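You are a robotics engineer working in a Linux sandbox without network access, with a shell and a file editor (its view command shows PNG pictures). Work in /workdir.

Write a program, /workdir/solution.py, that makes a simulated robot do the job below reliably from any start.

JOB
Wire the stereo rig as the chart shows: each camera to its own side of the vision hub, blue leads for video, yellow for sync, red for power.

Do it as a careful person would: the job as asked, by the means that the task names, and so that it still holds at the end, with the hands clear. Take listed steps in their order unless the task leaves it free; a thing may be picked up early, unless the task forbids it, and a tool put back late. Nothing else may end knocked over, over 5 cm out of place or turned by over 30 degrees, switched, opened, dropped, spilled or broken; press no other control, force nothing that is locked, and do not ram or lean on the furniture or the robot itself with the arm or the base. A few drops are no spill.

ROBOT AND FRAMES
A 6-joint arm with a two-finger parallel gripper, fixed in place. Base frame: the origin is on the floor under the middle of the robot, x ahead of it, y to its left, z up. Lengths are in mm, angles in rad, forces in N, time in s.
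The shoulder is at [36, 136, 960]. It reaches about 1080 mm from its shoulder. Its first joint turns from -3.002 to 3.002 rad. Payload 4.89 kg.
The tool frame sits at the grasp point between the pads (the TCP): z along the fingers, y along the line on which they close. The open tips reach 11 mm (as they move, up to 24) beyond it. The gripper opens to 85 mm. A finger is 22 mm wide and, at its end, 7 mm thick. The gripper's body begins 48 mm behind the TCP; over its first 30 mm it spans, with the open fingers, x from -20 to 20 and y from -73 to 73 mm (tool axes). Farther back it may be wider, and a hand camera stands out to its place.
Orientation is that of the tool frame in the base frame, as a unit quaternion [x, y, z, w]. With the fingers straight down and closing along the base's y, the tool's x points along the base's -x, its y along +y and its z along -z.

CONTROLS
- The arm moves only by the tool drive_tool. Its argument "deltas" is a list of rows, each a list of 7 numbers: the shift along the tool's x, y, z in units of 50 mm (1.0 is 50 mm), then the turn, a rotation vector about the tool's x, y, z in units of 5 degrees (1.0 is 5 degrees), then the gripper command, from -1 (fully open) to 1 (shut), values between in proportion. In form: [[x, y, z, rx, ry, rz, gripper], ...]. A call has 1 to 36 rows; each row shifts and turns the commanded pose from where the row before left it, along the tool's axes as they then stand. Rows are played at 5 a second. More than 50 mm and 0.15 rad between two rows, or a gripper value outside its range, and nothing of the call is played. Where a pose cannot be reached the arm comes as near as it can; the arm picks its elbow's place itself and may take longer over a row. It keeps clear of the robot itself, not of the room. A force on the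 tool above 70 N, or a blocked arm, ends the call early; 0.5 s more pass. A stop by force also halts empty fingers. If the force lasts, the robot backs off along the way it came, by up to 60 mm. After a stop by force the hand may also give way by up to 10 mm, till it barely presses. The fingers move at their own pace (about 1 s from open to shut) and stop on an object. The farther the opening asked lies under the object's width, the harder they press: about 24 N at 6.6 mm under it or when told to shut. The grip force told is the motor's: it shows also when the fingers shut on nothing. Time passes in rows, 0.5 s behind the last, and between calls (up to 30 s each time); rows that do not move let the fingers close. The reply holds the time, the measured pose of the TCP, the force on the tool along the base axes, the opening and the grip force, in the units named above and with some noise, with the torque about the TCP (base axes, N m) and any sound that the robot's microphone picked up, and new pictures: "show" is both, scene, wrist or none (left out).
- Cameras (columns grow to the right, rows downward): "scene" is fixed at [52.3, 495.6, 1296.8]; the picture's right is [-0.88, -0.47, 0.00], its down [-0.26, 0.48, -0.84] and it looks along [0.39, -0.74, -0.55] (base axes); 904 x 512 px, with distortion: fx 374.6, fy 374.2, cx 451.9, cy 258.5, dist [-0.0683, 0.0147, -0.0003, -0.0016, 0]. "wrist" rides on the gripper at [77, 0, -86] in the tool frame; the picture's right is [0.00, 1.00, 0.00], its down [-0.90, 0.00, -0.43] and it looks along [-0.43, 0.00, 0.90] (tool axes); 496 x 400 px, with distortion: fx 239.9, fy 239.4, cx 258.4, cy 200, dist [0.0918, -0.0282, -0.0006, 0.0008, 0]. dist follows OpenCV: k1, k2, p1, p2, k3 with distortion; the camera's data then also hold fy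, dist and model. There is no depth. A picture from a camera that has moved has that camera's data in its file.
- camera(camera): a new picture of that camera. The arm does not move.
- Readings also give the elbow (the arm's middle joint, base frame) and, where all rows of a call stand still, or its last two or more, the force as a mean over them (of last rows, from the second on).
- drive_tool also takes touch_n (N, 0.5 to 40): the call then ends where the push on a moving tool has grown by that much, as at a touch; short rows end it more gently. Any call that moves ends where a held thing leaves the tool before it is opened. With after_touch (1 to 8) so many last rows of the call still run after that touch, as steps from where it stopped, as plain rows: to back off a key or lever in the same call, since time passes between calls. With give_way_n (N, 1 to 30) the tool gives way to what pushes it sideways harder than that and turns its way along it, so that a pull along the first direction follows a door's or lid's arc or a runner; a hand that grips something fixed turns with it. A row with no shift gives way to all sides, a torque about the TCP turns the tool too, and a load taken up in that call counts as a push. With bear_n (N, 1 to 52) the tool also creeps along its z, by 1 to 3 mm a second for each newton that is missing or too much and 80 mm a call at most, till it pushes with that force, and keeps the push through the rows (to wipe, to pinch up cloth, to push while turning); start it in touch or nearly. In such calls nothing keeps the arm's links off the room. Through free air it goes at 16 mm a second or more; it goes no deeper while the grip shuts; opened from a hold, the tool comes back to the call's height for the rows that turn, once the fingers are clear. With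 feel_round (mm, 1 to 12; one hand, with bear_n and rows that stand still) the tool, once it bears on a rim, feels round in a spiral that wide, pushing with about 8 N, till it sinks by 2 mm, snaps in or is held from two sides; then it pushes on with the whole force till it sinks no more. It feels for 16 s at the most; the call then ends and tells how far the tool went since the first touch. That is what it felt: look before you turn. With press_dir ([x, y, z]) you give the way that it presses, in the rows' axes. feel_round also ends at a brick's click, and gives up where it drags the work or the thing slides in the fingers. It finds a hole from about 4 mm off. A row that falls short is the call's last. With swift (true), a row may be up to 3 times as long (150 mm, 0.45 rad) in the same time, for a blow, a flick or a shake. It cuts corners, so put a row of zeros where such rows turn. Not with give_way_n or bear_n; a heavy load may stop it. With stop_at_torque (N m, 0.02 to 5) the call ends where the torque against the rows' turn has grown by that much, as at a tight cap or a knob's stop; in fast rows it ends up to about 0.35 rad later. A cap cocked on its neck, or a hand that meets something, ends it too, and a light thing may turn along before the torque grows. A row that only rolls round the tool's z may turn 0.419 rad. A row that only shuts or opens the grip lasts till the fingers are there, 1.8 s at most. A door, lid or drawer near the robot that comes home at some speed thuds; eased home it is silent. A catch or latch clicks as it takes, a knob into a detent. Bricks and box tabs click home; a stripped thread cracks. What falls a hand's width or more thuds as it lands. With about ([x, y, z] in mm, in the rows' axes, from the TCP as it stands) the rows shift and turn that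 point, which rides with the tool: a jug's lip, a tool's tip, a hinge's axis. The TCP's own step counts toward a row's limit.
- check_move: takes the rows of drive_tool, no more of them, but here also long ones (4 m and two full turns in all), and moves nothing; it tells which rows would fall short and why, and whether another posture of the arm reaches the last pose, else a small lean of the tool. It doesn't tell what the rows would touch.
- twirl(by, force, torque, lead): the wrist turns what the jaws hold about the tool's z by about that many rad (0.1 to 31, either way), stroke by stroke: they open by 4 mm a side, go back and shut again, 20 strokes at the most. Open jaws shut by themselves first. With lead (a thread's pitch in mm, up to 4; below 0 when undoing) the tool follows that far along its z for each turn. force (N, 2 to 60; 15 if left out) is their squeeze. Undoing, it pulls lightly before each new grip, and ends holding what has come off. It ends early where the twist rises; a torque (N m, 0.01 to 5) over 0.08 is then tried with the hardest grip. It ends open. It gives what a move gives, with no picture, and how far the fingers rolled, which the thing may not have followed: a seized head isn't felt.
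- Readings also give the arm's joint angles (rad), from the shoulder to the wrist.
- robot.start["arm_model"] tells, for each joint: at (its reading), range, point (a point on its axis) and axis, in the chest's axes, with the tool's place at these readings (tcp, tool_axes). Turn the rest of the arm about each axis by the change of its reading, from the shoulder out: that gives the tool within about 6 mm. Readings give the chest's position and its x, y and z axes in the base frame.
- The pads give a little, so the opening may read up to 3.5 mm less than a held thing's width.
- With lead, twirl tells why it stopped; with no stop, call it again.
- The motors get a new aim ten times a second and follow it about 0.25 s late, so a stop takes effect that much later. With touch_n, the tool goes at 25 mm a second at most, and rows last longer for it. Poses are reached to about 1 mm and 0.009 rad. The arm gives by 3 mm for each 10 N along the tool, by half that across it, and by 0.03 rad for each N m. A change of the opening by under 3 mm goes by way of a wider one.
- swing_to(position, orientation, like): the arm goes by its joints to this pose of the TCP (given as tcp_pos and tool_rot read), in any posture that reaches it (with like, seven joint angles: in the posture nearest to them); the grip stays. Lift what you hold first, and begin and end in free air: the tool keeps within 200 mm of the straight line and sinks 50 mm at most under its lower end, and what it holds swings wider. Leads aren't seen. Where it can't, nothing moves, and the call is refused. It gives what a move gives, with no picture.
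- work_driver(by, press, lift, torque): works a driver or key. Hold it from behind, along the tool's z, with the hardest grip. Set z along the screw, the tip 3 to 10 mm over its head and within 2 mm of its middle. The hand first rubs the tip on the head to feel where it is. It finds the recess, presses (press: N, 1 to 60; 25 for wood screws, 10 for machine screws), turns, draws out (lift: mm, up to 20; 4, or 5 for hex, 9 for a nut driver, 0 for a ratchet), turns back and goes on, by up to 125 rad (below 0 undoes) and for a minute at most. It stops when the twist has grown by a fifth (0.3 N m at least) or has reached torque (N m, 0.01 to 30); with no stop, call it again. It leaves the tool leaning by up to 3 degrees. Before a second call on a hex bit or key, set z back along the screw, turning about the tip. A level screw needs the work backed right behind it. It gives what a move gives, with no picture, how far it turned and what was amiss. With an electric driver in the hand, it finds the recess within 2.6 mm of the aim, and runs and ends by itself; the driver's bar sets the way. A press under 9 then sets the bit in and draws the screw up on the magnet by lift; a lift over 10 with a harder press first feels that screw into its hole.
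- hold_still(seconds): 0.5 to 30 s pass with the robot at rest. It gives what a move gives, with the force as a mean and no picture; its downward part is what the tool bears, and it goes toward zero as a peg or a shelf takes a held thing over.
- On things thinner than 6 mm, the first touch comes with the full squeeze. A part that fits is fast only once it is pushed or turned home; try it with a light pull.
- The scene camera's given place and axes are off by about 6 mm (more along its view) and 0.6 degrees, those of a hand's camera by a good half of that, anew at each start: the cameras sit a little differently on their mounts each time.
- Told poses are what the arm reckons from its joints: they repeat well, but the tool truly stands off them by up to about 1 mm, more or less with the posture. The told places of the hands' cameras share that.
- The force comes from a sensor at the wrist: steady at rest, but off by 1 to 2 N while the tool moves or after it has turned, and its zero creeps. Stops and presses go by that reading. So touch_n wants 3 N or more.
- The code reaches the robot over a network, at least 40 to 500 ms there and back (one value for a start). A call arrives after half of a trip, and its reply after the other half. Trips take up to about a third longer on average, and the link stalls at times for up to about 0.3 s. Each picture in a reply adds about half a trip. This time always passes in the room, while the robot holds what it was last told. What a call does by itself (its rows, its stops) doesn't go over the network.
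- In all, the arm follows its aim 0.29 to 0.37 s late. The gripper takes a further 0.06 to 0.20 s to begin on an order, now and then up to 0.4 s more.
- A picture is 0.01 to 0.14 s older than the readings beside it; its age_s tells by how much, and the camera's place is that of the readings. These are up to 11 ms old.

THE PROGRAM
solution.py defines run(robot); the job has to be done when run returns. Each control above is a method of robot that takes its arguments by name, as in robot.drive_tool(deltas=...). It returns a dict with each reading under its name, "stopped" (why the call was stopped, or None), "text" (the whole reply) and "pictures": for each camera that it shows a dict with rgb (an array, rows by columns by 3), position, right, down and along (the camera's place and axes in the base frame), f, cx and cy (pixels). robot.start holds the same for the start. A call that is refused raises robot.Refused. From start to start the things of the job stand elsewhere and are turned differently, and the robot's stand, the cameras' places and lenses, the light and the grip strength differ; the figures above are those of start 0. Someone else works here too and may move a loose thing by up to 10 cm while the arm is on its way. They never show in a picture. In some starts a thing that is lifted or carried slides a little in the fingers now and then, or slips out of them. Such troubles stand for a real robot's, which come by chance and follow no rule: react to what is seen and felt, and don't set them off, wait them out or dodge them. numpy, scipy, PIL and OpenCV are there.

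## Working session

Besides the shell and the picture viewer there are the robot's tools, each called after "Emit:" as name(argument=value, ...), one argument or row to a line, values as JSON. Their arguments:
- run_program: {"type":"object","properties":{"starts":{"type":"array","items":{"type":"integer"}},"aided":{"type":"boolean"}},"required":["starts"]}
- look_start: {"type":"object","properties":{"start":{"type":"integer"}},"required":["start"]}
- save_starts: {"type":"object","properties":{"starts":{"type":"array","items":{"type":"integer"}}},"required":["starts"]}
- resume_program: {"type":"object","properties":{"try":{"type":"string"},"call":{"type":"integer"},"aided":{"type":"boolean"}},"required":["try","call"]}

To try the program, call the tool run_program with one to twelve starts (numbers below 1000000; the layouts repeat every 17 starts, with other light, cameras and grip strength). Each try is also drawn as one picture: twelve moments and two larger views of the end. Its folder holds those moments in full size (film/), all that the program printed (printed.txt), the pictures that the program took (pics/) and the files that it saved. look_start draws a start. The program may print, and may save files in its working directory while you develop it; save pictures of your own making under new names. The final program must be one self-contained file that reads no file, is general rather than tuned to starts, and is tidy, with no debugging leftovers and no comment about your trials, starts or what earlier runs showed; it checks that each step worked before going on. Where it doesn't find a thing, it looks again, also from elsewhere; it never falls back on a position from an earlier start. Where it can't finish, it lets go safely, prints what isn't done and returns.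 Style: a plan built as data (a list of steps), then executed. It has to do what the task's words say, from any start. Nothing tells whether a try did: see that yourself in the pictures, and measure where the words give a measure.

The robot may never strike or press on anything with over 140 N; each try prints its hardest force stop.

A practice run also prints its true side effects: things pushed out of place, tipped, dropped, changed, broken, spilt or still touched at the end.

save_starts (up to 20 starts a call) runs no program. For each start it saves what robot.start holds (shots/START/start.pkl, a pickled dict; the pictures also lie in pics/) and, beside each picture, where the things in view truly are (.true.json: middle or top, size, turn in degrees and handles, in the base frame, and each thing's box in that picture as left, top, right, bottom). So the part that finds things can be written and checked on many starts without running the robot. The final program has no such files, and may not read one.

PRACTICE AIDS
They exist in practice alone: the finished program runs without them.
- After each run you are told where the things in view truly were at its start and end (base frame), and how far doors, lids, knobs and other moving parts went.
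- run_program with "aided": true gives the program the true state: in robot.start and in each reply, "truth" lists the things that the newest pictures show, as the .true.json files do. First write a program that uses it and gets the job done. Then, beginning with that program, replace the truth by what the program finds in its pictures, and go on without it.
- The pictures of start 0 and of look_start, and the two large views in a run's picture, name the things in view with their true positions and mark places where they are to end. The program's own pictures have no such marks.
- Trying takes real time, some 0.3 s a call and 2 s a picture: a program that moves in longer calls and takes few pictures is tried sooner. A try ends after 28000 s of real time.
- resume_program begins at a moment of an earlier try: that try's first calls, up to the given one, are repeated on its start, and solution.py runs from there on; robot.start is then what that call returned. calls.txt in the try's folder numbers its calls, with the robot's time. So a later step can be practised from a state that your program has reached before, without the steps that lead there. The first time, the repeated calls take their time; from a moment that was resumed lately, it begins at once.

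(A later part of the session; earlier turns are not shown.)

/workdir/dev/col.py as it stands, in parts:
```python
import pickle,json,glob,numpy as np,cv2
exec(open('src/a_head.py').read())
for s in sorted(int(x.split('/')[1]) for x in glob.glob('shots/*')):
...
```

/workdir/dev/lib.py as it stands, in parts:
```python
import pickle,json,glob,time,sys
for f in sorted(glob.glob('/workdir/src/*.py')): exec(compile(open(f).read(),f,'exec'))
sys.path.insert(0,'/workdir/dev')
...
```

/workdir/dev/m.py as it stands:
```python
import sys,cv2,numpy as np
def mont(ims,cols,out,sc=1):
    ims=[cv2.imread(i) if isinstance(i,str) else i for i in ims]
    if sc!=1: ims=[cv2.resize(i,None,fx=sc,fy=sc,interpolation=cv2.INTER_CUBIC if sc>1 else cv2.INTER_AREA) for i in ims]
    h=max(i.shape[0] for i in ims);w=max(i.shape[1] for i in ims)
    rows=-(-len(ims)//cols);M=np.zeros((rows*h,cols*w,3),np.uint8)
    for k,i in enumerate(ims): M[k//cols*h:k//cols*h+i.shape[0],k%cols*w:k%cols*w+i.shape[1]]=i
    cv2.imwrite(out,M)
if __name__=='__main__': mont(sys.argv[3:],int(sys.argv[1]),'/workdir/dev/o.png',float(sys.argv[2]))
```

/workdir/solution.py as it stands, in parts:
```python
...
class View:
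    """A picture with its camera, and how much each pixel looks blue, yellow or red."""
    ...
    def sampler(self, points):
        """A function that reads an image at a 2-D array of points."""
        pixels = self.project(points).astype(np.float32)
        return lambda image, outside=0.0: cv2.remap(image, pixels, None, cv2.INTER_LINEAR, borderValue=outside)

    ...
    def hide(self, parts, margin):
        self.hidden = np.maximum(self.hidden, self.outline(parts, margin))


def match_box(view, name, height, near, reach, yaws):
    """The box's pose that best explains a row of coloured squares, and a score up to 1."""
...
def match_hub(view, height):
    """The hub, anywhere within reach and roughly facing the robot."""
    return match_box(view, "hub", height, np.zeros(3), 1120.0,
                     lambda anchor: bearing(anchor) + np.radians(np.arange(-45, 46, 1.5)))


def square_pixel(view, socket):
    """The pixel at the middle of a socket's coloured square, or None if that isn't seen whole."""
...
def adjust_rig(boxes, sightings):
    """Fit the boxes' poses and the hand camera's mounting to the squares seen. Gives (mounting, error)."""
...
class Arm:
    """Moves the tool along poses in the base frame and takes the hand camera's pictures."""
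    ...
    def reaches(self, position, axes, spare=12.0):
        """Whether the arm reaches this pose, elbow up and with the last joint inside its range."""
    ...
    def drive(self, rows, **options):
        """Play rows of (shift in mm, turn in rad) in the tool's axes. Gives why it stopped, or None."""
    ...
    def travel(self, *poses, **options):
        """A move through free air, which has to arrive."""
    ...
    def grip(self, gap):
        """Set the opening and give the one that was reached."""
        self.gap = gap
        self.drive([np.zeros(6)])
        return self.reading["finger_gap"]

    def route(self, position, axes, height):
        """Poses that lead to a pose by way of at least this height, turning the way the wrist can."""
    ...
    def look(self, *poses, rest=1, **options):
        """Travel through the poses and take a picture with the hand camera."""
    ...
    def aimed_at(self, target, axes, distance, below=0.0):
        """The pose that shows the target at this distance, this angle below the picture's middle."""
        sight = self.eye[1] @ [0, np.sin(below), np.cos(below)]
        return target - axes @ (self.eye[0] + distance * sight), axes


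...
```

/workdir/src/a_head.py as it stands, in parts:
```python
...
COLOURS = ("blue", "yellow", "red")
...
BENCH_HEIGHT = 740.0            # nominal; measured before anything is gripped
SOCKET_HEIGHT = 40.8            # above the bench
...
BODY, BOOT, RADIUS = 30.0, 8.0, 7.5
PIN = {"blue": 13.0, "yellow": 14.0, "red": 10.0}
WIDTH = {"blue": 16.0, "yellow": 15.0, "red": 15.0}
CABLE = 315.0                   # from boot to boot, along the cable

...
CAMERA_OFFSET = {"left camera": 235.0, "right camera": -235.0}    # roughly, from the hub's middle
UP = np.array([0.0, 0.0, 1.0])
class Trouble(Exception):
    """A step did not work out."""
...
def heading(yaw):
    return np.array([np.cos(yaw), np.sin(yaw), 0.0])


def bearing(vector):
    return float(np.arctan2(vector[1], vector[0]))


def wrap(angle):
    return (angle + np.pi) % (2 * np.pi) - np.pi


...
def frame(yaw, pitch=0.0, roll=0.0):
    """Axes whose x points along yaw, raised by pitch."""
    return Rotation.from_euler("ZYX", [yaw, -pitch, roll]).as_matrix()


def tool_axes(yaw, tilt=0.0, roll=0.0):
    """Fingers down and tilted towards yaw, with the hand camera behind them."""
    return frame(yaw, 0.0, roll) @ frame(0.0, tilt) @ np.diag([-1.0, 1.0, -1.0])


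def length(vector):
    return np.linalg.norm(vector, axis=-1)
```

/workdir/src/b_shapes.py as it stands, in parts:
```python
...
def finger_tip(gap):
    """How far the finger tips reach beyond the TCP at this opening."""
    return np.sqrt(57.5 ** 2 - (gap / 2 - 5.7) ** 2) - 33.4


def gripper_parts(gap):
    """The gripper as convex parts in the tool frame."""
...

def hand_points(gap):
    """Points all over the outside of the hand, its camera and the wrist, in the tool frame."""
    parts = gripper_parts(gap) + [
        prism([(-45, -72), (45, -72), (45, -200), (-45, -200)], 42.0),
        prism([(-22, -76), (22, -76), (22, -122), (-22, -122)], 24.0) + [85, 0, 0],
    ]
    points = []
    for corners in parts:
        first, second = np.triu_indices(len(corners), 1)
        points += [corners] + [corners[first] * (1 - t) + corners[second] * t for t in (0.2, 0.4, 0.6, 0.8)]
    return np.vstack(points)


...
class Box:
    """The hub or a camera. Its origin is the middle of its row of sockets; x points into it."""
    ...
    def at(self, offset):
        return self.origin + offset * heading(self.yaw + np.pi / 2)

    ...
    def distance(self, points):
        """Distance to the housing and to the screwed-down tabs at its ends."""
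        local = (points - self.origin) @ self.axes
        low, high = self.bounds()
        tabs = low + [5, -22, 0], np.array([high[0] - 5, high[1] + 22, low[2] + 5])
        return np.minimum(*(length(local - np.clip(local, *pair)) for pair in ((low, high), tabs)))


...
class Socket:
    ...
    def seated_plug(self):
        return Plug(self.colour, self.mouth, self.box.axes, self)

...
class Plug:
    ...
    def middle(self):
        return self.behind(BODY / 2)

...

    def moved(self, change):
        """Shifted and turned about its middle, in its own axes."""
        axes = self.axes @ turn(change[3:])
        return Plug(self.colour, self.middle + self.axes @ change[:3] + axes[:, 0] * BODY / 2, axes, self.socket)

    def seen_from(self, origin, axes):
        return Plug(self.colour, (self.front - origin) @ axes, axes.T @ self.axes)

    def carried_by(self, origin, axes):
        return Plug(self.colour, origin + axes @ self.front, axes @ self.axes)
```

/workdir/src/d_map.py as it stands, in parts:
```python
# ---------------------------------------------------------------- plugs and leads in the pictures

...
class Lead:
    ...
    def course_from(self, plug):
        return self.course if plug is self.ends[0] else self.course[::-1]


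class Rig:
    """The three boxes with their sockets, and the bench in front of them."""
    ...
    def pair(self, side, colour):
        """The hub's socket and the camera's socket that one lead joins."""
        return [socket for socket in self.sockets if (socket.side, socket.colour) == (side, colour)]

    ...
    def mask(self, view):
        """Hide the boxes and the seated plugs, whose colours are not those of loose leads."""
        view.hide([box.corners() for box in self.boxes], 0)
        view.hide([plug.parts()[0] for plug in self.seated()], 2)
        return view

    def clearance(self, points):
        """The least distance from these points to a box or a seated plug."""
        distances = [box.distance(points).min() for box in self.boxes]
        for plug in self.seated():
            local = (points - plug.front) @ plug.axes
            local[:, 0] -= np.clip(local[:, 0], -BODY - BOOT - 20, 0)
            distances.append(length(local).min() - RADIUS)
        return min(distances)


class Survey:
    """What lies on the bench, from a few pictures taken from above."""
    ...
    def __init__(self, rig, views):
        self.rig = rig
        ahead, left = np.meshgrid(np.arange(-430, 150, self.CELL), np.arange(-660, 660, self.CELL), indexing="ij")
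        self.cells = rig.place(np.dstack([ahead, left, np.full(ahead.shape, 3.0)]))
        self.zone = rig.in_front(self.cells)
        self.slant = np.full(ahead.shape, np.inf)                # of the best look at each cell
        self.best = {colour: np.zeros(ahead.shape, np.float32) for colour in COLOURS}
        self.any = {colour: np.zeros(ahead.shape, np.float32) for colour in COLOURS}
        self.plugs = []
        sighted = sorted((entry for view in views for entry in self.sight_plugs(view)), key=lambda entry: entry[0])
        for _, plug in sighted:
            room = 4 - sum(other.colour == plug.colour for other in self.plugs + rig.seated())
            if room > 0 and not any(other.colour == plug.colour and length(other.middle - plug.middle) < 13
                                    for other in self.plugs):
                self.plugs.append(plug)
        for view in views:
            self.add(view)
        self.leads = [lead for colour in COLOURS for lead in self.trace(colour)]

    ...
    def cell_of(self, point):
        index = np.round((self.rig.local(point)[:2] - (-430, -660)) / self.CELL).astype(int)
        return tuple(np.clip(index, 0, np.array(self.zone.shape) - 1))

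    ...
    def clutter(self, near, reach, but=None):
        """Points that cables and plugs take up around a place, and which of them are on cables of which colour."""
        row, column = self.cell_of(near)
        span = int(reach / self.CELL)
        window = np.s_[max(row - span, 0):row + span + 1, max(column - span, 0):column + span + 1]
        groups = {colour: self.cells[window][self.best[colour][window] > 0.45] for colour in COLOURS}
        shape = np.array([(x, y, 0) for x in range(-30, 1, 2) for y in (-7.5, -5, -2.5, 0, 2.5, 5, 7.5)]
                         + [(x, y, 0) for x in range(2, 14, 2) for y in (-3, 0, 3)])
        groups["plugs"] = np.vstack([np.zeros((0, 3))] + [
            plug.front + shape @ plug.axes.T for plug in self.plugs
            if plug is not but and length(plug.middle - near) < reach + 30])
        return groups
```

View /workdir/dev/o.png

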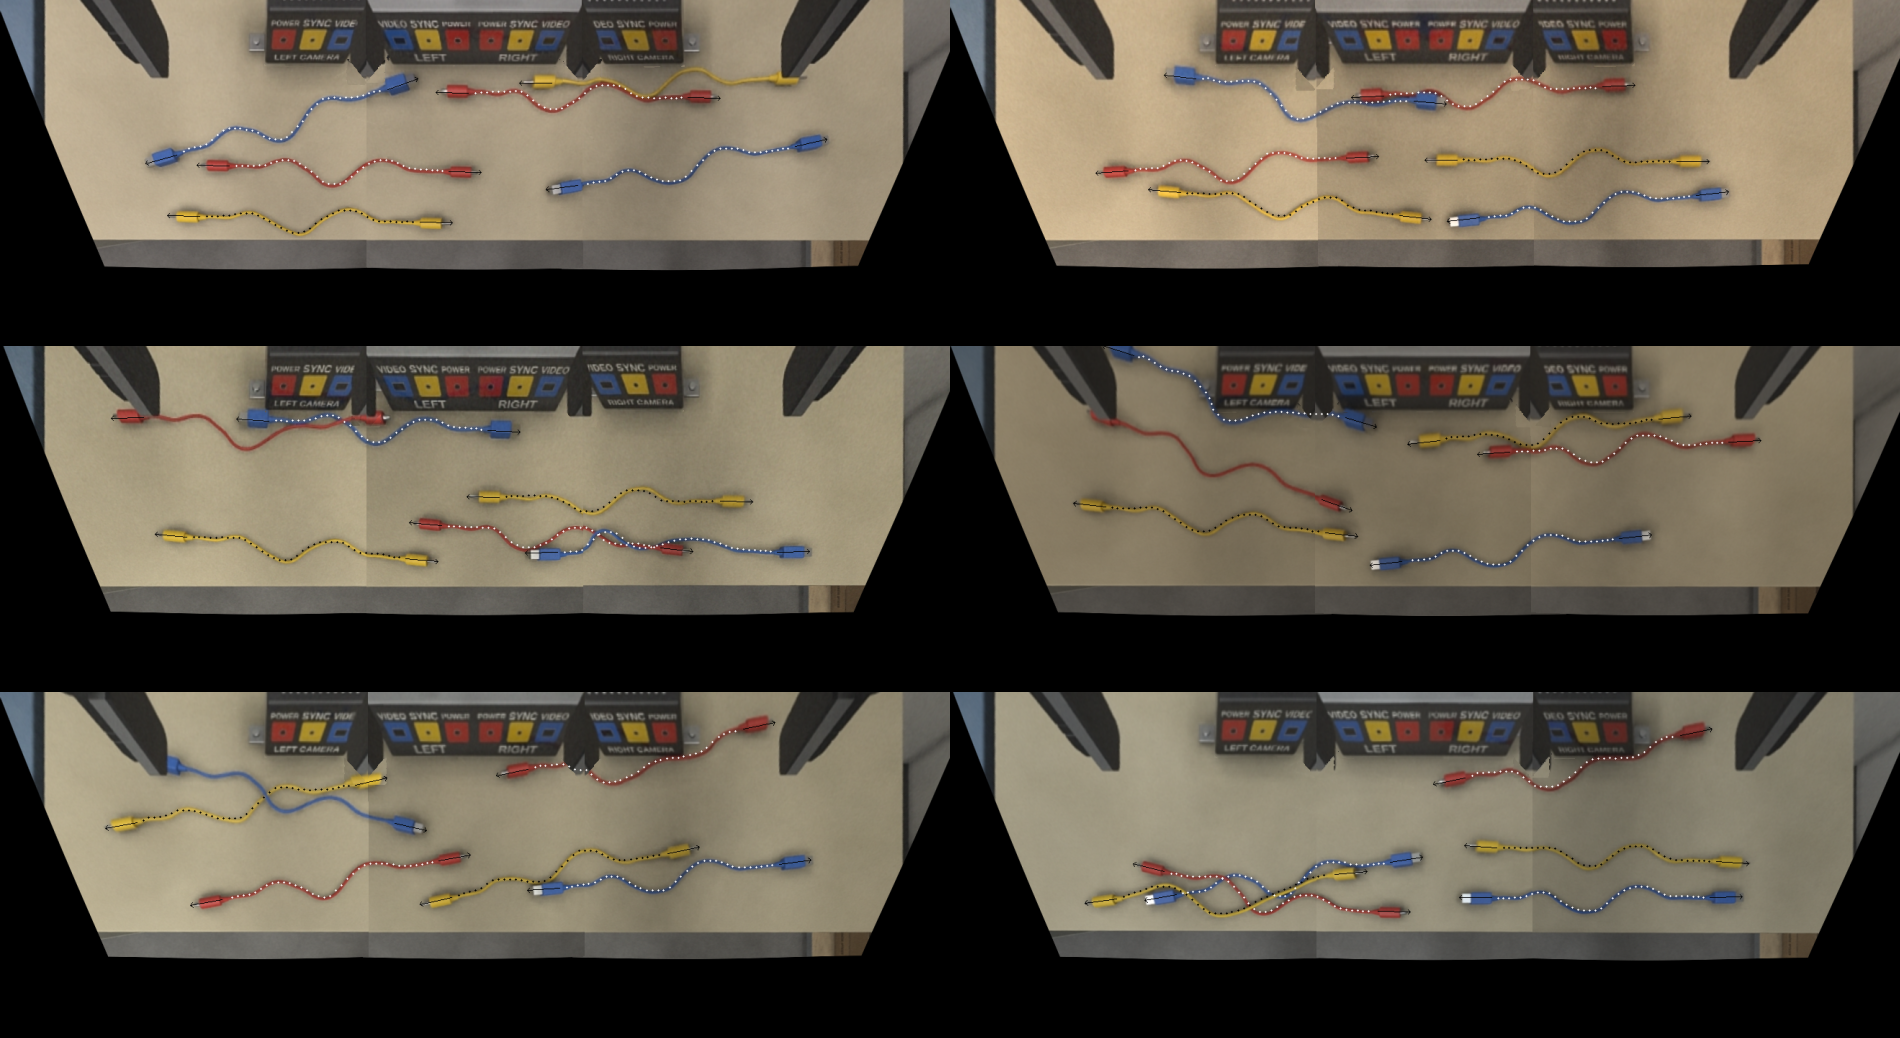

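```bash
cd /workdir; cat > src/f_plan.py <<'E'
# ---------------------------------------------------------------- where to take hold

TILTS = np.radians([12, 19, 26])
SKIM = 1.1                      # finger tips over the bench


@dataclass
class Grasp:
    position: np.ndarray
    axes: np.ndarray
    gap: float

    def backed_off(self, distance):
        return self.position - distance * self.axes[:, 2], self.axes


def holding(plug, tilt, grip, gap):
    """The grasp with the pads' middle so far behind the plug's front, as deep as the bench allows."""
    pitch = np.arcsin(plug.axes[2, 0])
    axes = tool_axes(plug.yaw, tilt + pitch)
    tip = plug.behind(grip) + UP * (SKIM - RADIUS + 11 * abs(np.sin(tilt + pitch)))
    return Grasp(tip - finger_tip(WIDTH[plug.colour]) * axes[:, 2], axes, gap)


def offering(held, socket, distance):
    """The tool's pose that has the held plug in line with the socket, its front so far from the panel."""
    axes = socket.box.axes @ held.axes.T
    return socket.mouth - distance * socket.box.axes[:, 0] - axes @ held.front, axes


def arc_lengths(course):
    return np.r_[0, np.cumsum(length(np.diff(course, axis=0)))]


def trailing(course, plug, shifts):
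    """Middles and yaws of a plug after the start of the course that leads to it went by each shift."""
    arcs = arc_lengths(course)
    if arcs[-1] < 50:
        return plug.middle + shifts, np.full(len(shifts), plug.yaw)
    flat = np.array([1.0, 1.0, 0.0])
    anchor = course[np.searchsorted(arcs, 35)]       # the stretch next to the fingers is stiff
    leash = max(0.92 * (arcs[-1] - 35) + BOOT + BODY / 2, length((plug.middle - anchor) * flat))
    middles = np.tile(plug.middle, (len(shifts), 1))
    for part in np.linspace(0, 1, 13)[1:]:
        lines = (middles - anchor - part * shifts) * flat
        middles -= lines * np.maximum(0, 1 - leash / length(lines))[:, None]
    kept = np.exp(-length(middles - plug.middle) / 25)[:, None]
    pointing = kept * plug.axes[:, 0] + (1 - kept) * lines / length(lines)[:, None]
    return middles, np.arctan2(pointing[:, 1], pointing[:, 0])


class Planner:
    """Chooses grasps and small rearrangements for one survey of the bench."""

    def __init__(self, arm, survey, edge):
        self.arm, self.survey, self.rig, self.edge = arm, survey, survey.rig, edge

    def fits(self, grasp):
        """Whether the hand gets to this grasp without meeting a box or a seated plug."""
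        points = hand_points(grasp.gap) @ grasp.axes.T
        poses = [grasp.backed_off(distance) for distance in (0, 20, 45, 75)]
        return (all(self.arm.reaches(*pose) for pose in poses)
                and self.rig.clearance(np.vstack([position + points for position, _ in poses])).min() > 2.0)

    def plug_grasp(self, plug, socket=None, tolerated=1):
        """A grasp of the plug that touches nothing else and also serves at the socket, or None."""
        clutter = self.survey.clutter(plug.middle, 50, but=plug)
        local = {name: (points - plug.front) @ frame(plug.yaw) for name, points in clutter.items()}
        own = local[plug.colour]
        local[plug.colour] = own[np.abs(own[:, 1]) > np.where(own[:, 0] < -BODY - 3, 7.0, 10.5)]
        x, y, _ = np.vstack(list(local.values())).T
        for tilt in TILTS:
            for spare, grip in ((12, 17), (7, 17), (7, 20), (7, 15)):
                grasp = holding(plug, tilt, grip, WIDTH[plug.colour] + spare)
                in_the_way = (np.abs(x + grip) < 12) & (np.abs(y) < grasp.gap / 2 + 8.5)
                if in_the_way.sum() > tolerated or not self.fits(grasp):
                    continue
                if socket is None or self.arm.reaches(*offering(plug.seen_from(grasp.position, grasp.axes),
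                                                                socket, -5.0)):
                    return grasp
        return None

    def cable_grasp(self, colour, point, direction):
        """A pinch of the cable at this point that touches nothing else, or None."""
        for name, points in self.survey.clutter(point, 40).items():
            x, y, _ = np.abs((points - point) @ frame(direction)).T
            if ((x < 14) & (y < 19) & ((y > 9) | (name != colour))).sum() > 1:
                return None
        for tilt in np.radians([0, 12, -12, 22]):
            for yaw in sorted(direction + np.radians([0, 180, 15, -15, 195, 165]),
                              key=lambda angle: abs(np.sin(angle - direction)) - 0.1 * np.cos(angle - bearing(point))):
                axes = tool_axes(yaw, tilt)
                tip = np.r_[point[:2], self.rig.level + 0.3 + 11 * abs(np.sin(tilt))]
                grasp = Grasp(tip - finger_tip(10.0) * axes[:, 2], axes, 18.0)
                if self.fits(grasp):
                    return grasp
        return None

    def roominess(self, lead, middles, yaws):
        """How easy a plug of this lead would be to grip at each pose: above zero it should work."""
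        plug = Plug(lead.colour, np.array([BODY / 2, 0, 0]), np.eye(3))
        grasp = holding(plug, TILTS[0], 17, 24.0)
        frames = Rotation.from_euler("z", yaws[:, None]).as_matrix()

        def placed(points):
            return middles[:, None] + np.einsum("nij,kj->nki", frames, np.array(points, float))

        hand = grasp.position + hand_points(grasp.gap, (0.5,)) @ grasp.axes.T
        hand = hand[hand[:, 2] < 90]
        hand = hand[np.unique(np.round(hand / 12), axis=0, return_index=True)[1]]
        to_boxes = self.rig.clearance(placed(np.vstack([hand, [30, 0, 0]]))).min(axis=1) - 8
        pads = placed([(x, y, 0) for x in (-12, -2, 8) for y in (-16, -6, 6, 16)])
        to_leads = self.survey.free_around(lead)[self.survey.cell_of(pads)].min(axis=1) - 7
        to_edge = self.rig.local(middles)[:, 0] - self.edge - 25
        wrists = placed([grasp.position - self.arm.hand * grasp.axes[:, 2]])[:, 0] - self.arm.pivot
        to_limit = self.arm.span + self.arm.wrist - 10 - length(wrists)
        to_stop = 100 * (2.6 - np.abs(wrap(yaws - np.arctan2(wrists[:, 1], wrists[:, 0]) + 0.17)))
        return np.min([0.7 * to_boxes, to_leads, to_edge, to_limit, to_stop, np.full(len(yaws), 20)], axis=0)

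    def socket_for(self, lead, plug):
        """The end nearer the hub's middle goes into the hub, the other into the camera."""
        hub, camera = self.rig.pair(lead.side, lead.colour)
        mate = lead.mate(plug)
        if mate.socket:
            return camera if mate.socket is hub else hub
        return camera if (plug.middle - mate.middle) @ (camera.mouth - hub.mouth) > 0 else hub

    def overlaid(self, lead, plug):
        """How much other loose leads weigh on the cable, most where it is near this plug."""
        course, load = lead.course_from(plug), 0.0
        for other in self.survey.leads:
            if other.colour == lead.colour:
                continue
            labels, count = ndimage.label(length(course[:, None] - other.course).min(axis=1) < 2.0)
            for label in range(1, count + 1):
                cells = self.survey.cell_of(course[labels == label])
                if (self.survey.best[other.colour][cells] - self.survey.best[lead.colour][cells]).mean() > 0.1:
                    load += 1.1 - np.argmax(labels == label) / len(course)
        return load

    def openings(self, lead):
        """The plugs of this lead that can be plugged in at once, as (cost, plug, socket, grasp), best first."""
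        found = []
        for plug in lead.ends:
            socket = None if plug.socket else self.socket_for(lead, plug)
            grasp = socket and self.plug_grasp(plug, socket)
            if not grasp:
                continue
            cost, mate = 100 * self.overlaid(lead, plug), lead.mate(plug)
            if not mate.socket:
                course = lead.course_from(plug)
                pull = (socket.seated_plug().behind(85) - plug.behind(73)) * [1, 1, 0]
                room = self.roominess(lead, *trailing(course, mate, pull[None]))[0]
                cost += 30 * (room < 0) - np.clip(room, -10, 10) + 8 * (socket.box is not self.rig.hub)
            found.append((cost, plug, socket, grasp))
        return sorted(found, key=lambda entry: entry[0])

    def urgency(self, lead):
        """Low for the lead to do next: those near the boxes would be covered by finished ones."""
        local = self.rig.local(lead.course)
        distance = -np.average(local[:, 0], weights=np.where(np.abs(local[:, 1]) < 280, 1.0, 0.1))
        openings = self.openings(lead)
        begun = any(plug.socket for plug in lead.ends)
        return distance - 500 * begun + (openings[0][0] if openings else 70 if distance < 70 else 250)

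    def freeing(self, lead, shunned):
        """A grasp on the lead and a shift of it that should leave a blocked plug in the clear, or None."""
        shifts = np.array([distance * heading(self.rig.hub.yaw + angle) for distance in (35, 60, 90, 125, 165)
                           for angle in np.radians(np.arange(0, 360, 22.5))])
        arcs = arc_lengths(lead.course)
        options = []
        for index in np.searchsorted(arcs, np.arange(22, arcs[-1] - 21, 12)):
            point = lead.course[index]
            stretches = list(zip(lead.ends, (lead.course[index::-1], lead.course[index:])))
            if any(plug.socket and arc_lengths(course)[-1] < 130 for plug, course in stretches):
                continue
            grasp = self.cable_grasp(lead.colour, point, bearing(lead.course[index + 4] - lead.course[index - 4]))
            if grasp is None:
                continue
            allowed = self.rig.local(point + shifts)[:, 0] > self.edge + 30
            merit = -0.03 * length(shifts) - 15 * sum(length(point - spot) < 20 for spot in shunned)
            rooms = []
            for plug, course in stretches:
                leash = arc_lengths(course)[-1]
                if plug.socket:
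                    allowed &= length(point + shifts - plug.tail) < max(0.85 * leash, length(point - plug.tail))
                    continue
                middles, yaws = trailing(course, plug, shifts)
                slack = np.maximum(0, length(point - plug.middle) - length(point + shifts - middles))
                rooms.append(self.roominess(lead, middles, yaws) - 0.03 * leash - 20 * slack / leash)
            merit += np.max(rooms, axis=0) + 0.5 * np.min(rooms, axis=0)
            options += [(value, point, grasp, shift) for value, shift in zip(merit[allowed], shifts[allowed])]
        for _, point, grasp, shift in sorted(options, key=lambda entry: -entry[0])[:150]:
            if all(self.fits(Grasp(grasp.position + part * shift, grasp.axes, grasp.gap))
                   for part in np.linspace(1, 0, int(length(shift) / 15), endpoint=False)):
                return point, grasp, shift
        return None

    def resting_place(self, lead, plug):
        """A clear pose on the bench to put a held plug down at, within reach of its cable."""
        mate = lead.mate(plug)
        middles = self.rig.place([(x, y, RADIUS) for x in range(-220, -70, 10) for y in range(-460, 461, 10)])
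        lines = middles - mate.behind(110 if mate.socket else BODY)
        yaws = np.arctan2(lines[:, 1], lines[:, 0])
        merit = self.roominess(lead, middles, yaws) - 0.08 * length(middles - plug.middle)
        best = np.argmax(merit - np.maximum(0, length(middles - mate.tail) - 0.88 * CABLE))
        return Plug(plug.colour, middles[best] + heading(yaws[best]) * BODY / 2, frame(yaws[best]))


E
cat > src/g_work.py <<'E'
# ---------------------------------------------------------------- the work

class Wirer:
    """The steps of the job. Each checks its own result and raises Trouble if that is wrong."""
    # (box, yaw, tilt, angle below the picture's middle, distance): varied, so the camera's mounting shows too
    SOCKET_LOOKS = ((1, 0, 15, 22, 175), (1, -40, 25, 8, 220), (0, -40, 15, 15, 230), (0, 0, 0, 24, 190),
                    (0, 0, 55, 0, 175), (0, 40, 15, 15, 230), (2, 40, 25, 8, 220), (2, 0, 15, 22, 175))
    # the camera's place in the rig's frame, and the tool's tilt
    STATIONS = (((-225, 225, 340), 7), ((-225, -225, 340), 7))
    MORE_STATIONS = (((-235, 400, 330), 12), ((-235, 0, 280), 10), ((-235, -400, 330), 12))

    def __init__(self, robot):
        self.robot = robot
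        self.arm = Arm(robot)
        self.rig = None
        self.edge = None                # the bench's near edge, in the rig's frame
        self.views = []                 # of the bench since anything on it was last moved
        self.planner = None
        self.shunned = []               # spots where a pinch failed

    @property
    def safe_height(self):
        return (self.rig.level if self.rig else BENCH_HEIGHT) + 122

    def look_from(self, pose, **options):
        return self.arm.look(*self.arm.route(*pose, self.safe_height), **options)

    # ---- finding things

    def find_rig(self):
        height = BENCH_HEIGHT + SOCKET_HEIGHT
        guess, score = match_hub(View(self.robot.start["pictures"]["scene"]), height)
        ahead = bearing(self.arm.pose[0])
        guesses = [guess] * (score > 0.4) + [Box("hub", 800 * heading(ahead + angle) + height * UP, ahead + angle)
                                             for angle in (0.0, -0.6, -1.2, 0.6, 1.2)]
        for _ in range(12):
            if not guesses:
                break
            guess = guesses.pop(0)
            pose = self.arm.aimed_at(guess.origin, tool_axes(guess.yaw, np.radians(30)), 330)
            view = self.look_from(pose, rest=2)
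            hub, score = match_hub(view, height)
            if score < 0.55:
                continue
            cameras = [match_box(view, name, height, hub.at(offset), 100,
                                 lambda _: hub.yaw + np.radians(np.arange(-30, 31, 2)))
                       for name, offset in CAMERA_OFFSET.items()]
            if all(score > 0.6 for _, score in cameras):
                self.rig, self.views = Rig([hub] + [box for box, _ in cameras]), [view]
                return
            guesses.insert(0, Box("hub", hub.origin - 25 * heading(hub.yaw), hub.yaw))
        raise Trouble("the hub and the two cameras were not found")

    def measure_sockets(self):
        arm, rig, sightings = self.arm, self.rig, []

        def take_in(view):
            seen = [(socket, square_pixel(view, socket)) for socket in rig.sockets]
            seen = [entry for entry in seen if entry[1] is not None]
            if seen:
                sightings.append((view, [socket for socket, _ in seen], np.array([pixel for _, pixel in seen])))
            if not sightings:
                return np.inf
            arm.mount, misfit = adjust_rig(rig.boxes, sightings)
            return misfit

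        error = take_in(self.views.pop())
        for farther in (0, 30):
            for index, yaw, tilt, below, distance in self.SOCKET_LOOKS[::-1 if farther else 1]:
                box = rig.boxes[index]
                axes = tool_axes(box.yaw + np.radians(yaw), np.radians(tilt))
                pose = arm.aimed_at(box.origin, axes, distance + farther, np.radians(below))
                if arm.reaches(*pose):
                    error = take_in(arm.look(pose, rest=2))
            looks = [sum(any(socket.box is box for socket in seen) for _, seen, _ in sightings) for box in rig.boxes]
            if error < 0.4 and min(looks) >= 2 and len(sightings) >= 7:
                return
        raise Trouble("the sockets could not be measured")

    def photograph(self, stations):
        """Add pictures of the bench, beginning with the nearer end."""
        self.arm.gap = self.arm.OPEN
        on_left = self.rig.local(self.arm.aim[0])[1] > 0
        for place, tilt in stations[::1 if on_left else -1]:
            for nearer in range(0, 200, 20):
                axes = tool_axes(self.rig.hub.yaw, np.radians(tilt + nearer / 10))
                position = self.rig.place(np.array(place) - [nearer, 0, 0]) - axes @ self.arm.eye[0]
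                if self.arm.reaches(position, axes):
                    self.views.append(self.rig.mask(self.look_from((position, axes))))
                    break

    def take_stock(self):
        """Work out from the pictures so far what lies where, and which lead serves which side."""
        if self.edge is None:
            self.edge = bench_edge(self.rig, self.views)
        survey = Survey(self.rig, self.views)
        for colour in COLOURS:
            sides = [side for side in SIDES if not any(socket.filled for socket in self.rig.pair(side, colour))]
            leads = sorted((lead for lead in survey.leads if lead.colour == colour),
                           key=lambda lead: -self.rig.local(lead.course)[:, 1].mean())
            loose = []
            for lead in leads:
                lead.side = next((plug.socket.side for plug in lead.ends if plug.socket), None)
                loose += [lead] * (lead.side is None)
            if len(loose) == 1 and self.rig.local(loose[0].course)[:, 1].mean() < 0:
                sides = sides[-1:]
            for lead, side in zip(loose, sides):
                lead.side = side
        self.planner = Planner(self.arm, survey, self.edge)

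    def leads(self, wanted):
        """The leads for these (side, colour) links as they lie now; looks from more places if one is missing."""
        def found():
            return {(lead.side, lead.colour): lead for lead in self.planner.survey.leads}

        if not self.views:
            self.photograph(self.STATIONS)
            self.take_stock()
        if not set(wanted) <= set(found()) and len(self.views) < 5:
            self.photograph(self.MORE_STATIONS)
            self.take_stock()
        return found()

    def next_link(self, links):
        """Which of these (side, colour) links to make now."""
        leads = self.leads(links)
        return min(links, key=lambda link: self.planner.urgency(leads[link]) if link in leads else np.inf)

    def close_look(self, grasp):
        """A picture along the way the fingers will go, which is added to the survey."""
        position, axes = grasp.backed_off(95)
        spots = [position - ahead * axes[:, 0] for ahead in (77, 55, 30, 0)]
        position = next((spot for spot in spots if self.arm.reaches(spot, axes, 4.0)), spots[-1])
        self.arm.gap = grasp.gap
        view = self.rig.mask(self.look_from((position, axes), rest=2))
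        self.views.append(view)
        self.take_stock()
        return view

    # ---- handling

    def come_down(self, grasp, beyond=0.0):
        arm = self.arm
        arm.move(grasp.backed_off(-beyond), speed=18.0, touch_n=5.0)
        if (grasp.position - arm.pose[0]) @ grasp.axes[:, 2] > 2.2:
            raise Trouble("a finger came down on something")

    def pick(self, plug, socket, grasp):
        """Grip the plug. Gives its pose in the tool frame."""
        arm = self.arm
        above = self.close_look(grasp)
        plug = min((other for other in self.planner.survey.plugs if other.colour == plug.colour),
                   key=lambda other: length(other.middle - plug.middle), default=plug)
        if fit_plug(plug, [above], [3, 3, 0, 0, 0, 0.1])[1] > 0.2:
            self.views = []
            raise Trouble("the plug is no longer where it was seen")
        grasp = self.planner.plug_grasp(plug, socket)
        if grasp is None:
            raise Trouble("seen from close by, the plug is not clear")
        self.views = []
        arm.gap = grasp.gap
        behind = self.rig.mask(arm.look(grasp.backed_off(95), grasp.backed_off(22), rest=2))
        fitted, off = fit_plug(plug, [above, behind], [3, 3, 2, 0, 0.05, 0.1])
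        if off > 0.15 or length((fitted.middle - plug.middle)[:2]) > 6:
            raise Trouble("the plug is no longer where it was seen")
        if fitted.middle[2] < self.rig.level + RADIUS + 1.2:
            fitted = Plug(plug.colour, np.r_[fitted.front[:2], self.rig.level + RADIUS], frame(fitted.yaw))
        held = plug.seen_from(grasp.position, grasp.axes)
        axes = frame(fitted.yaw, np.arcsin(fitted.axes[2, 0])) @ held.axes.T
        self.come_down(Grasp(fitted.front - axes @ held.front, axes, grasp.gap))
        if abs(arm.grip(0.0) - WIDTH[plug.colour]) > 1.6:
            raise Trouble("the fingers did not close on the plug alone")
        held.front = fitted.seen_from(*arm.pose).front * [1, 0, 1]
        return held

    def still_holding(self, held):
        return abs(self.arm.reading["finger_gap"] - WIDTH[held.colour]) < 3.0

    def look_at_held(self, held, *poses):
        """Travel, then see whether the plug has slid. Gives its pose in the tool frame."""
        view = self.arm.look(*poses, speed=150.0, rest=1)
        if not self.still_holding(held):
            raise Trouble("the plug slipped out")
        return held

    def carry(self, held, socket):
        position, axes = offering(held, socket, 36.0)
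        return self.look_at_held(held, *self.arm.route(position, axes, position[2] + 26))

    def insert(self, held, socket):
        """Push the plug in. Gives whether it clicked home."""
        arm, pin, inward = self.arm, PIN[held.colour], socket.box.axes[:, 0]

        def distance():
            return (socket.mouth - held.carried_by(*arm.pose).front) @ inward

        def clicked():
            return "snap" in arm.heard or "click" in arm.heard

        arm.travel(offering(held, socket, pin + 4.0), speed=50.0)
        arm.heard = ""
        arm.move(offering(held, socket, pin - 4.0), speed=9.0, touch_n=6.0)
        if distance() > pin - 2.2:
            arm.drive([np.zeros(6)] * 3, bear_n=12.0, feel_round=4.0, about=held.front.tolist(),
                      press_dir=held.axes[:, 0].tolist())
        if distance() > pin - 2.2:
            return clicked()
        for beyond, force in ((2.5, 18.0), (4.5, 24.0)):
            if clicked():
                break
            lag = (arm.aim[0] - arm.pose[0]) @ inward
            arm.shift(inward * max(distance() + beyond - lag, 1.5), speed=10.0, touch_n=force)
        return clicked()

    def let_go(self):
        """Open a little and draw the fingers out, up to a safe height."""
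        arm = self.arm
        if arm.gap == 0:
            arm.grip(max(arm.reading["finger_gap"] + 7.5, 16.0))
        arm.aim = arm.pose
        position, axes = arm.aim
        if position[2] < self.safe_height - 1:
            out = position - 25 * axes[:, 2]
            arm.travel((out, axes), (np.r_[out[:2], max(out[2], self.safe_height)], axes), speed=150.0)

    def put_down(self, held, lead, plug):
        place = self.planner.resting_place(lead, plug)
        axes = place.axes @ held.axes.T
        position = place.front - axes @ held.front
        self.arm.travel(*self.arm.route(position + 10 * UP, axes, position[2] + 60), speed=150.0)
        self.arm.move((position, axes), speed=15.0, touch_n=4.0)

    def plug_in(self, lead, plug, socket, grasp):
        held = self.carry(self.pick(plug, socket, grasp), socket)
        for _ in range(3):
            if self.insert(held, socket):
                socket.filled = True
                return
            self.arm.shift(-18 * socket.box.axes[:, 0], speed=20.0, touch_n=30.0)
            held = self.look_at_held(held, offering(held, socket, 36.0))
        self.put_down(held, lead, plug)
        raise Trouble(f"the plug did not click into {socket}")

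    def free(self, lead):
        """Pinch the cable and draw it aside, so that a plug comes clear."""
        arm = self.arm
        move = self.planner.freeing(lead, self.shunned)
        if move is None:
            raise Trouble("there is no room to take hold of the lead")
        point, grasp, shift = move
        self.shunned.append(point)
        self.close_look(grasp)
        cable = self.planner.survey.clutter(point, 14)[lead.colour]
        cable = cable[length(cable - point) < 12]
        if len(cable) < 8:
            self.views = []
            raise Trouble("the cable is no longer where it was seen")
        self.views = []
        across = grasp.axes[:, 1]
        grasp.position = grasp.position + across * np.median((cable - point) @ across)
        arm.travel(grasp.backed_off(95), grasp.backed_off(20))
        self.come_down(grasp, beyond=0.3)
        if not 1.0 < arm.grip(0.0) < 6.5:
            raise Trouble("the fingers did not close on the cable alone")
        position, axes = arm.aim
        arm.move((position + 18 * UP, axes), (position + shift + 18 * UP, axes), (position + shift + 5 * UP, axes),
                 touch_n=8.0)

    def connect(self, side, colour):
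        """Plug one lead into the hub and into its camera."""
        sockets = self.rig.pair(side, colour)
        setback = "it took too many moves"
        for _ in range(7):
            lead = self.leads([(side, colour)]).get((side, colour))
            if lead is None:
                self.views = []
                raise Trouble("its lead was not found")
            openings = self.planner.openings(lead)
            try:
                if openings:
                    self.plug_in(lead, *openings[0][1:])
                else:
                    self.free(lead)
            except Trouble as trouble:
                setback = str(trouble)
                print(f"{side} {colour} lead: {setback}")
            self.let_go()
            if all(socket.filled for socket in sockets):
                return
        raise Trouble(setback)

    def inspect(self):
        """Look at every box to see that its plugs are all in."""
        self.arm.gap = self.arm.OPEN
        for box in sorted(self.rig.boxes, key=lambda box: length(box.origin - self.arm.aim[0])):
            self.look_from(self.arm.aimed_at(box.origin, tool_axes(box.yaw, np.radians(5)), 210, 0.05), rest=2)

    def stand_clear(self):
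        self.let_go()
        if self.rig:
            self.arm.travel(*self.arm.route(self.rig.place([-250, 0, 250]), tool_axes(self.rig.hub.yaw),
                                            self.safe_height))


# ---------------------------------------------------------------- the plan

@dataclass
class Step:
    name: str
    action: str
    link: tuple = ()                # (side, colour), for the steps that connect a lead
    failures: list = field(default_factory=list)


def build_plan():
    return [Step("find the rig", "find_rig"),
            Step("measure the sockets", "measure_sockets"),
            *(Step(f"connect the {side} camera's {colour} lead", "connect", (side, colour))
              for side in SIDES for colour in COLOURS),
            Step("check the plugs", "inspect"),
            Step("stand clear", "stand_clear")]


def execute(plan, wirer):
    """Work the plan off; what is left in it afterwards is not done."""
    while plan:
        step = plan[0]
        if step.link:               # the leads may go in any order
            fewest = min(len(other.failures) for other in plan if other.link)
            choice = {other.link: other for other in plan if other.link and len(other.failures) == fewest}
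            step = choice[wirer.next_link(list(choice))]
        try:
            getattr(wirer, step.action)(*step.link)
            plan.remove(step)
        except Trouble as trouble:
            step.failures.append(str(trouble))
            if not step.link or len(step.failures) > 2:
                raise


def run(robot):
    plan, wirer = build_plan(), Wirer(robot)
    try:
        execute(plan, wirer)
        print("All six leads are plugged in.")
    except (Trouble, robot.Refused) as trouble:
        print(f"Stopped: {trouble}. Not done: " + "; ".join(step.name for step in plan))
        wirer.stand_clear()
E
python3 - <<'E'
import re
def sub(f,a,b):
    s=open(f).read(); assert s.count(a)==1,(f,a,s.count(a)); open(f,'w').write(s.replace(a,b))
sub('src/b_shapes.py','def hand_points(gap):','def hand_points(gap, between=(0.2, 0.4, 0.6, 0.8)):')
sub('src/b_shapes.py','for t in (0.2, 0.4, 0.6, 0.8)]','for t in between]')
sub('src/b_shapes.py','''        return np.minimum(*(length(local - np.clip(local, *pair)) for pair in ((low, high), tabs)))''','''        beyond = [np.maximum(start - local, local - stop) for start, stop in ((low, high), tabs)]
        return np.minimum(*(length(np.maximum(by, 0)) + np.minimum(by.max(axis=-1), 0) for by in beyond))''')
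sub('src/b_shapes.py','"""Distance to the housing','"""Signed distance to the housing')
sub('src/a_head.py','CABLE = 315.0','CABLE = 310.0')
f='src/d_map.py'
sub(f,'"""The least distance from these points to a box or a seated plug."""','"""The distance from each point to the nearest box or seated plug."""')
sub(f,'box.distance(points).min() for','box.distance(points) for')
sub(f,'local[:, 0] -= np.clip(local[:, 0], -BODY - BOOT - 20, 0)','local[..., 0] -= np.clip(local[..., 0], -BODY - BOOT - 10, 0)')
sub(f,'length(local).min() - RADIUS)\n        return min(distances)','length(local) - RADIUS)\n        return np.min(distances, axis=0)')
sub(f,'''        index = np.round((self.rig.local(point)[:2] - (-430, -660)) / self.CELL).astype(int)
        return tuple(np.clip(index, 0, np.array(self.zone.shape) - 1))''','''        index = np.round((self.rig.local(point)[..., :2] - (-430, -660)) / self.CELL).astype(int)
        return tuple(np.moveaxis(np.clip(index, 0, np.array(self.zone.shape) - 1), -1, 0))''')
sub(f,'''        shape = np.array([(x, y, 0) for x in range(-30, 1, 2) for y in (-7.5, -5, -2.5, 0, 2.5, 5, 7.5)]
                         + [(x, y, 0) for x in range(2, 14, 2) for y in (-3, 0, 3)])
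''','')
sub(f,'plug.front + shape @ plug.axes.T for plug','plug.footprint() for plug')
sub(f,'''        return groups

''','''        return groups

    def free_around(self, lead):
        """For each cell, the distance to anything that is not part of this lead."""
        if lead not in self.free:
            own = np.zeros(self.zone.shape, bool)
            own[self.cell_of(np.vstack([lead.course] + [plug.footprint() for plug in lead.ends]))] = True
            own = ndimage.binary_dilation(own, iterations=4)
            taken = np.any([(self.best[colour] > 0.45) & ~(own & (colour == lead.colour)) for colour in COLOURS], 0)
            for plug in self.plugs:
                if plug not in lead.ends:
                    taken[self.cell_of(plug.footprint())] = True
            self.free[lead] = ndimage.distance_transform_edt(~taken) * self.CELL
        return self.free[lead]


def bench_edge(rig, views):
    """Where the bench top ends towards the robot, in the rig's frame."""
    ahead, left = np.meshgrid(np.arange(-60.0, -430, -2), np.arange(-400.0, 400, 8), indexing="ij")
    points = rig.place(np.dstack([ahead, left, 0 * ahead]))
    bare = np.zeros(ahead.shape, bool)
    for view in views:
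        read = view.sampler(points)
        seen, warmth = read(view.hidden, 1.0) < 0.5, read(view.chroma["yellow"])
        bare |= seen & (warmth > 0.5 * np.median(warmth[:40][seen[:40]]))
    ends = np.nonzero(bare.mean(axis=1) < 0.3)[0]
    return float(ahead[ends[0] if len(ends) else -1, 0])

''')
sub(f,"        self.plugs = []\n","        self.plugs, self.free = [], {}\n")
sub('src/b_shapes.py','''    def moved(self, change):''','''    def footprint(self):
        body = [(x, y, 0) for x in np.arange(-BODY, 1, 2) for y in np.linspace(-RADIUS, RADIUS, 9)]
        pin = [(x, y, 0) for x in np.arange(2, PIN[self.colour] + 1, 2) for y in (-3, 0, 3)]
        return self.front + np.array(body + pin) @ self.axes.T

    def moved(self, change):''')
E
cat > dev/sub.py <<'E'
import glob
def sub(a,b):
    hits=[f for f in glob.glob('/workdir/src/*.py') if a in open(f).read()]
    assert len(hits)==1 and open(hits[0]).read().count(a)==1,(hits,a)
    s=open(hits[0]).read(); open(hits[0],'w').write(s.replace(a,b))
def between(a,z,b):
    hits=[f for f in glob.glob('/workdir/src/*.py') if a in open(f).read()]
    assert len(hits)==1 and open(hits[0]).read().count(a)==1,(hits,a)
    s=open(hits[0]).read(); i=s.index(a); j=s.index(z,i+len(a)) if z else len(s); open(hits[0],'w').write(s[:i]+b+s[j:])
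E
cat > dev/wrap.py <<'E'


# ---- development logging
import pickle, time, traceback
_L=[]; _EV=[]; _CALLS=[]; _W=[]
def _log(*a):
    _L.append(f"[{len(_CALLS)} {_W[0].arm.reading['t'] if _W else 0:.0f}s] "+' '.join(str(x) for x in a))
def _pl(w,p): return f"{p.colour[0]}{w.rig.local(p.middle).round().astype(int).tolist()}@{np.degrees(wrap(p.yaw-w.rig.hub.yaw)):.0f}"
def _wrap(cls,name,before=None,after=None):
    f=getattr(cls,name)
    def g(s,*a,**k):
        if before: before(s,*a,**k)
        try: r=f(s,*a,**k)
        except Trouble as t:
            if not getattr(t,'seen',0): t.seen=1; _log('  TROUBLE',name,t,'gap',s.arm.reading['finger_gap'])
            raise
        if after: after(s,r,*a,**k)
        return r
    setattr(cls,name,g)
_fit=fit_plug
def fit_plug(plug,views,spread,*a,**k):
    r=_fit(plug,views,spread,*a,**k)
    if len(views)==2 and _W: _log('  fit2',((r[0].middle-plug.middle)@plug.axes).round(1),'pitch %.1f yaw %.1f off %.2f'%(np.degrees(r[0].axes[2,0]),np.degrees(wrap(r[0].yaw-plug.yaw)),r[1]))
    return r
_look=Arm.look
def _lk(s,*a,**k):
    v=_look(s,*a,**k); v.call=len(_CALLS)-1; return v
Arm.look=_lk
def _stock(w,r):
    sv=w.planner.survey
    _EV.append(('survey',len(_CALLS),[v.call for v in w.views],[s.filled for s in w.rig.sockets]))
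    n=12-sum(s.filled for s in w.rig.sockets)
    if len(sv.plugs)!=n or len(sv.leads)<(n+1)//2: _log('  survey views',len(w.views),'plugs',len(sv.plugs),'of',n,'leads',[(l.side,l.colour) for l in sv.leads])
_wrap(Wirer,'take_stock',after=_stock)
_wrap(Wirer,'measure_sockets',after=lambda w,r:(_log('rig',w.rig.hub.origin.round(1),w.arm.mount.round(3)),_EV.append(('rig',w.arm.mount,[(b.name,b.origin,b.yaw) for b in w.rig.boxes]))))
_wrap(Wirer,'plug_in',before=lambda w,l,p,s,g:_log('PLUG',_pl(w,p),'->',s,'tilt %.0f gap %.0f'%(np.degrees(np.arccos(-g.axes[2,2])),g.gap),'mate',_pl(w,l.mate(p))))
_wrap(Wirer,'free',before=lambda w,l:_log('FREE',l.side,[_pl(w,p) for p in l.ends]))
_wrap(Planner,'freeing',after=lambda s,r,*a:r and _log('  pinch',s.rig.local(r[0]).round(),(r[2]@s.rig.hub.axes).round()))
_wrap(Wirer,'put_down',before=lambda w,*a:_log('  PUT DOWN'))
_wrap(Wirer,'pick',after=lambda w,r,*a:_EV.append(('pick',len(_CALLS)-1,r.colour,r.front,r.axes)))
def _held(w,r,h,*a,**k):
    _EV.append(('held',len(_CALLS)-1,h.colour,h.front,h.axes))
    _log('  held change',((r.front-h.front)@h.axes).round(1),'%.1f'%np.degrees(r.axes[:,0]@h.axes[:,2]),'F',w.arm.force,'gap',w.arm.reading['finger_gap'])
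_wrap(Wirer,'look_at_held',after=_held)
_I=[0]
def _ins(w,r,h,s,*a):
    o=''
    for k,kw,rd in _CALLS[_I[0]+1:]:
        p=h.carried_by(np.array(rd['tcp_pos']),Rotation.from_quat(rd['tool_rot']).as_matrix())
        o+=f" {'FEEL' if 'feel_round' in kw else ''}{((p.front-s.mouth)@s.box.axes).round(1).tolist()}{'!' if rd['stopped'] else ''}F{np.array(rd['contact_force'])@s.box.axes[:,0]:.0f}{rd.get('heard','')}"
    _log('  insert',r,o)
_wrap(Wirer,'insert',before=lambda w,*a:_I.__setitem__(0,len(_CALLS)),after=_ins)
for _n in ('connect','let_go','inspect','leads'): _wrap(Wirer,_n)
_init=Wirer.__init__
def _in(s,r): _init(s,r); _W.append(s)
Wirer.__init__=_in
class _Robot:
    def __init__(s,r): s.r=r; s.start=r.start; s.Refused=r.Refused
    def __getattr__(s,n):
        def f(**k):
            r=getattr(s.r,n)(**k); _CALLS.append((n,k,r))
            if r.get('heard') and r['heard']!='snap': _log('  heard',r['heard'])
            if r['stopped'] and 'as was asked' not in r['stopped'] and 'it sank' not in r['stopped']: _log('  stop',r['stopped'][:130])
            return r
        return f
_run=run
def run(robot):
    t=time.process_time()
    try: _run(_Robot(robot))
    except Exception: _log(traceback.format_exc()); print(traceback.format_exc()[-600:])
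    _log('cpu',round(time.process_time()-t),'filled',sum(s.filled for s in _W[0].rig.sockets))
    open('log.txt','w').write('\n'.join(_L)+'\n'); pickle.dump((robot.start,_CALLS,_EV),open('log.pkl','wb'))
E
cat > dev/build.sh <<'E'
#!/bin/bash
cd /workdir; cat src/*.py > solution.py; [ "$1" = final ] || cat dev/wrap.py >> solution.py; python3 -c "import solution"
E
chmod +x dev/build.sh; dev/build.sh
cat > dev/t4.py <<'E'
exec(open('/workdir/dev/lib.py').read())
class R: start=pickle.load(open('shots/0/start.pkl','rb'))
for f in sorted(glob.glob('runs/006_*/log.pkl')):
    log,mount,boxes=pickle.load(open(f,'rb')); rig=Rig([Box(*b) for b in boxes])
    def mk(r):
        v=View(r['pictures']['wrist'],mount); R=Rotation.from_quat(r['tool_rot']).as_matrix()
        v.hide([r['tcp_pos']+p@R.T for p in gripper_parts(85)],1); v.hidden[364:]=1; return rig.mask(v)
    w=Wirer(R); w.rig=rig; w.views=[mk(r) for r in log['sur']]; w.take_stock(); P=w.planner; print(f,w.edge)
    for l in P.survey.leads:
        t=time.time(); o=P.openings(l); s=f'  {l.side} {l.colour} {P.urgency(l):.0f} '+str([(round(c),s.box.name,round(np.degrees(np.arccos(-g.axes[2,2]))),g.gap) for c,p,s,g in o])
        if not o:
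            m=P.freeing(l,[]); s+=str(m and (rig.local(m[0]).round(),(m[2]@rig.hub.axes).round()))
        print(s,round(time.time()-t,1))
E
python3 dev/t4.py
```

```text
runs/006_start0/log.pkl -246.0
  right blue 145 [(-10, 'hub', 12, 28.0), (-2, 'right camera', 12, 28.0)] 0.0
  left blue 103 [(37, 'hub', 19, 28.0), (43, 'left camera', 12, 28.0)] 0.1
  left yellow 209 [(-10, 'hub', 12, 27.0), (38, 'left camera', 12, 27.0)] 0.0
  right yellow 77 [(48, 'right camera', 12, 27.0)] 0.1
  left red 142 [(-5, 'hub', 12, 27.0), (-2, 'left camera', 12, 27.0)] 0.0
  right red 115 [](array([ -62., -100.,    3.]), array([-152.,   63.,    0.])) 0.5
runs/006_start1/log.pkl -246.0
  right blue 198 [(-7, 'hub', 12, 28.0), (3, 'right camera', 12, 28.0)] 0.0
  left blue 96 [(45, 'left camera', 12, 23.0)] 0.1
  left yellow 196 [(-1, 'hub', 12, 27.0), (0, 'left camera', 12, 27.0)] 0.0
  right yellow 125 [(-10, 'hub', 12, 27.0), (-2, 'right camera', 12, 27.0)] 0.0
  left red 127 [(-10, 'hub', 12, 27.0), (-2, 'left camera', 12, 27.0)] 0.0
  right red 109 [](array([-46., -88.,   3.]), array([-152.,   63.,    0.])) 0.9
runs/006_start16/log.pkl -248.0
  right blue 312 [(126, 'right camera', 12, 28.0)] 0.0
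  left blue 92 [](array([-44., 144.,   3.]), array([-165.,   -0.,    0.])) 0.9
  right yellow 115 [(-10, 'hub', 12, 27.0), (-2, 'right camera', 12, 27.0)] 0.0
  left yellow 186 [(-10, 'hub', 12, 27.0), (-2, 'left camera', 12, 27.0)] 0.0
  right red 235 [(58, 'hub', 12, 27.0)] 0.0
  left red 93 [](array([-52., 320.,   3.]), array([-165.,   -0.,    0.])) 0.4
runs/006_start26/log.pkl -248.0
  right blue 185 [(-10, 'hub', 12, 28.0), (-2, 'right camera', 12, 28.0)] 0.0
  left blue 75 [](array([ 65., 374.,   3.]), array([-152.,   63.,    0.])) 1.6
  left yellow 147 [(-10, 'hub', 12, 27.0), (-1, 'left camera', 12, 27.0)] 0.0
  right yellow 78 [(48, 'right camera', 12, 27.0)] 0.1
  right red 94 [(34, 'hub', 12, 22.0), (42, 'right camera', 12, 27.0)] 0.0
  left red 88 [(-1, 'left camera', 12, 27.0), (39, 'hub', 12, 27.0)] 0.0
runs/006_start5/log.pkl -246.0
  right blue 222 [(45, 'right camera', 12, 28.0)] 0.0
  left blue 66 [(-3, 'hub', 12, 28.0), (-2, 'left camera', 12, 28.0)] 0.0
  right yellow 156 [(-2, 'right camera', 12, 27.0), (-1, 'hub', 12, 27.0)] 0.0
  left yellow 150 [(99, 'left camera', 12, 27.0)] 0.1
  left red 159 [(-10, 'hub', 12, 27.0), (-2, 'left camera', 12, 27.0)] 0.0
  right red 66 [(48, 'right camera', 12, 27.0)] 0.1
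runs/006_start7/log.pkl -246.0
  right blue 194 [(-7, 'hub', 12, 28.0), (-2, 'right camera', 12, 28.0)] 0.0
  left blue 302 [(136, 'hub', 12, 28.0)] 0.0
  right yellow 127 [(-10, 'hub', 12, 27.0), (-2, 'right camera', 12, 27.0)] 0.0
  left yellow 318 [(126, 'left camera', 12, 27.0)] 0.0
  left red 288 [(85, 'hub', 12, 27.0)] 0.0
  right red 70 [(48, 'right camera', 12, 27.0)] 0.1
```

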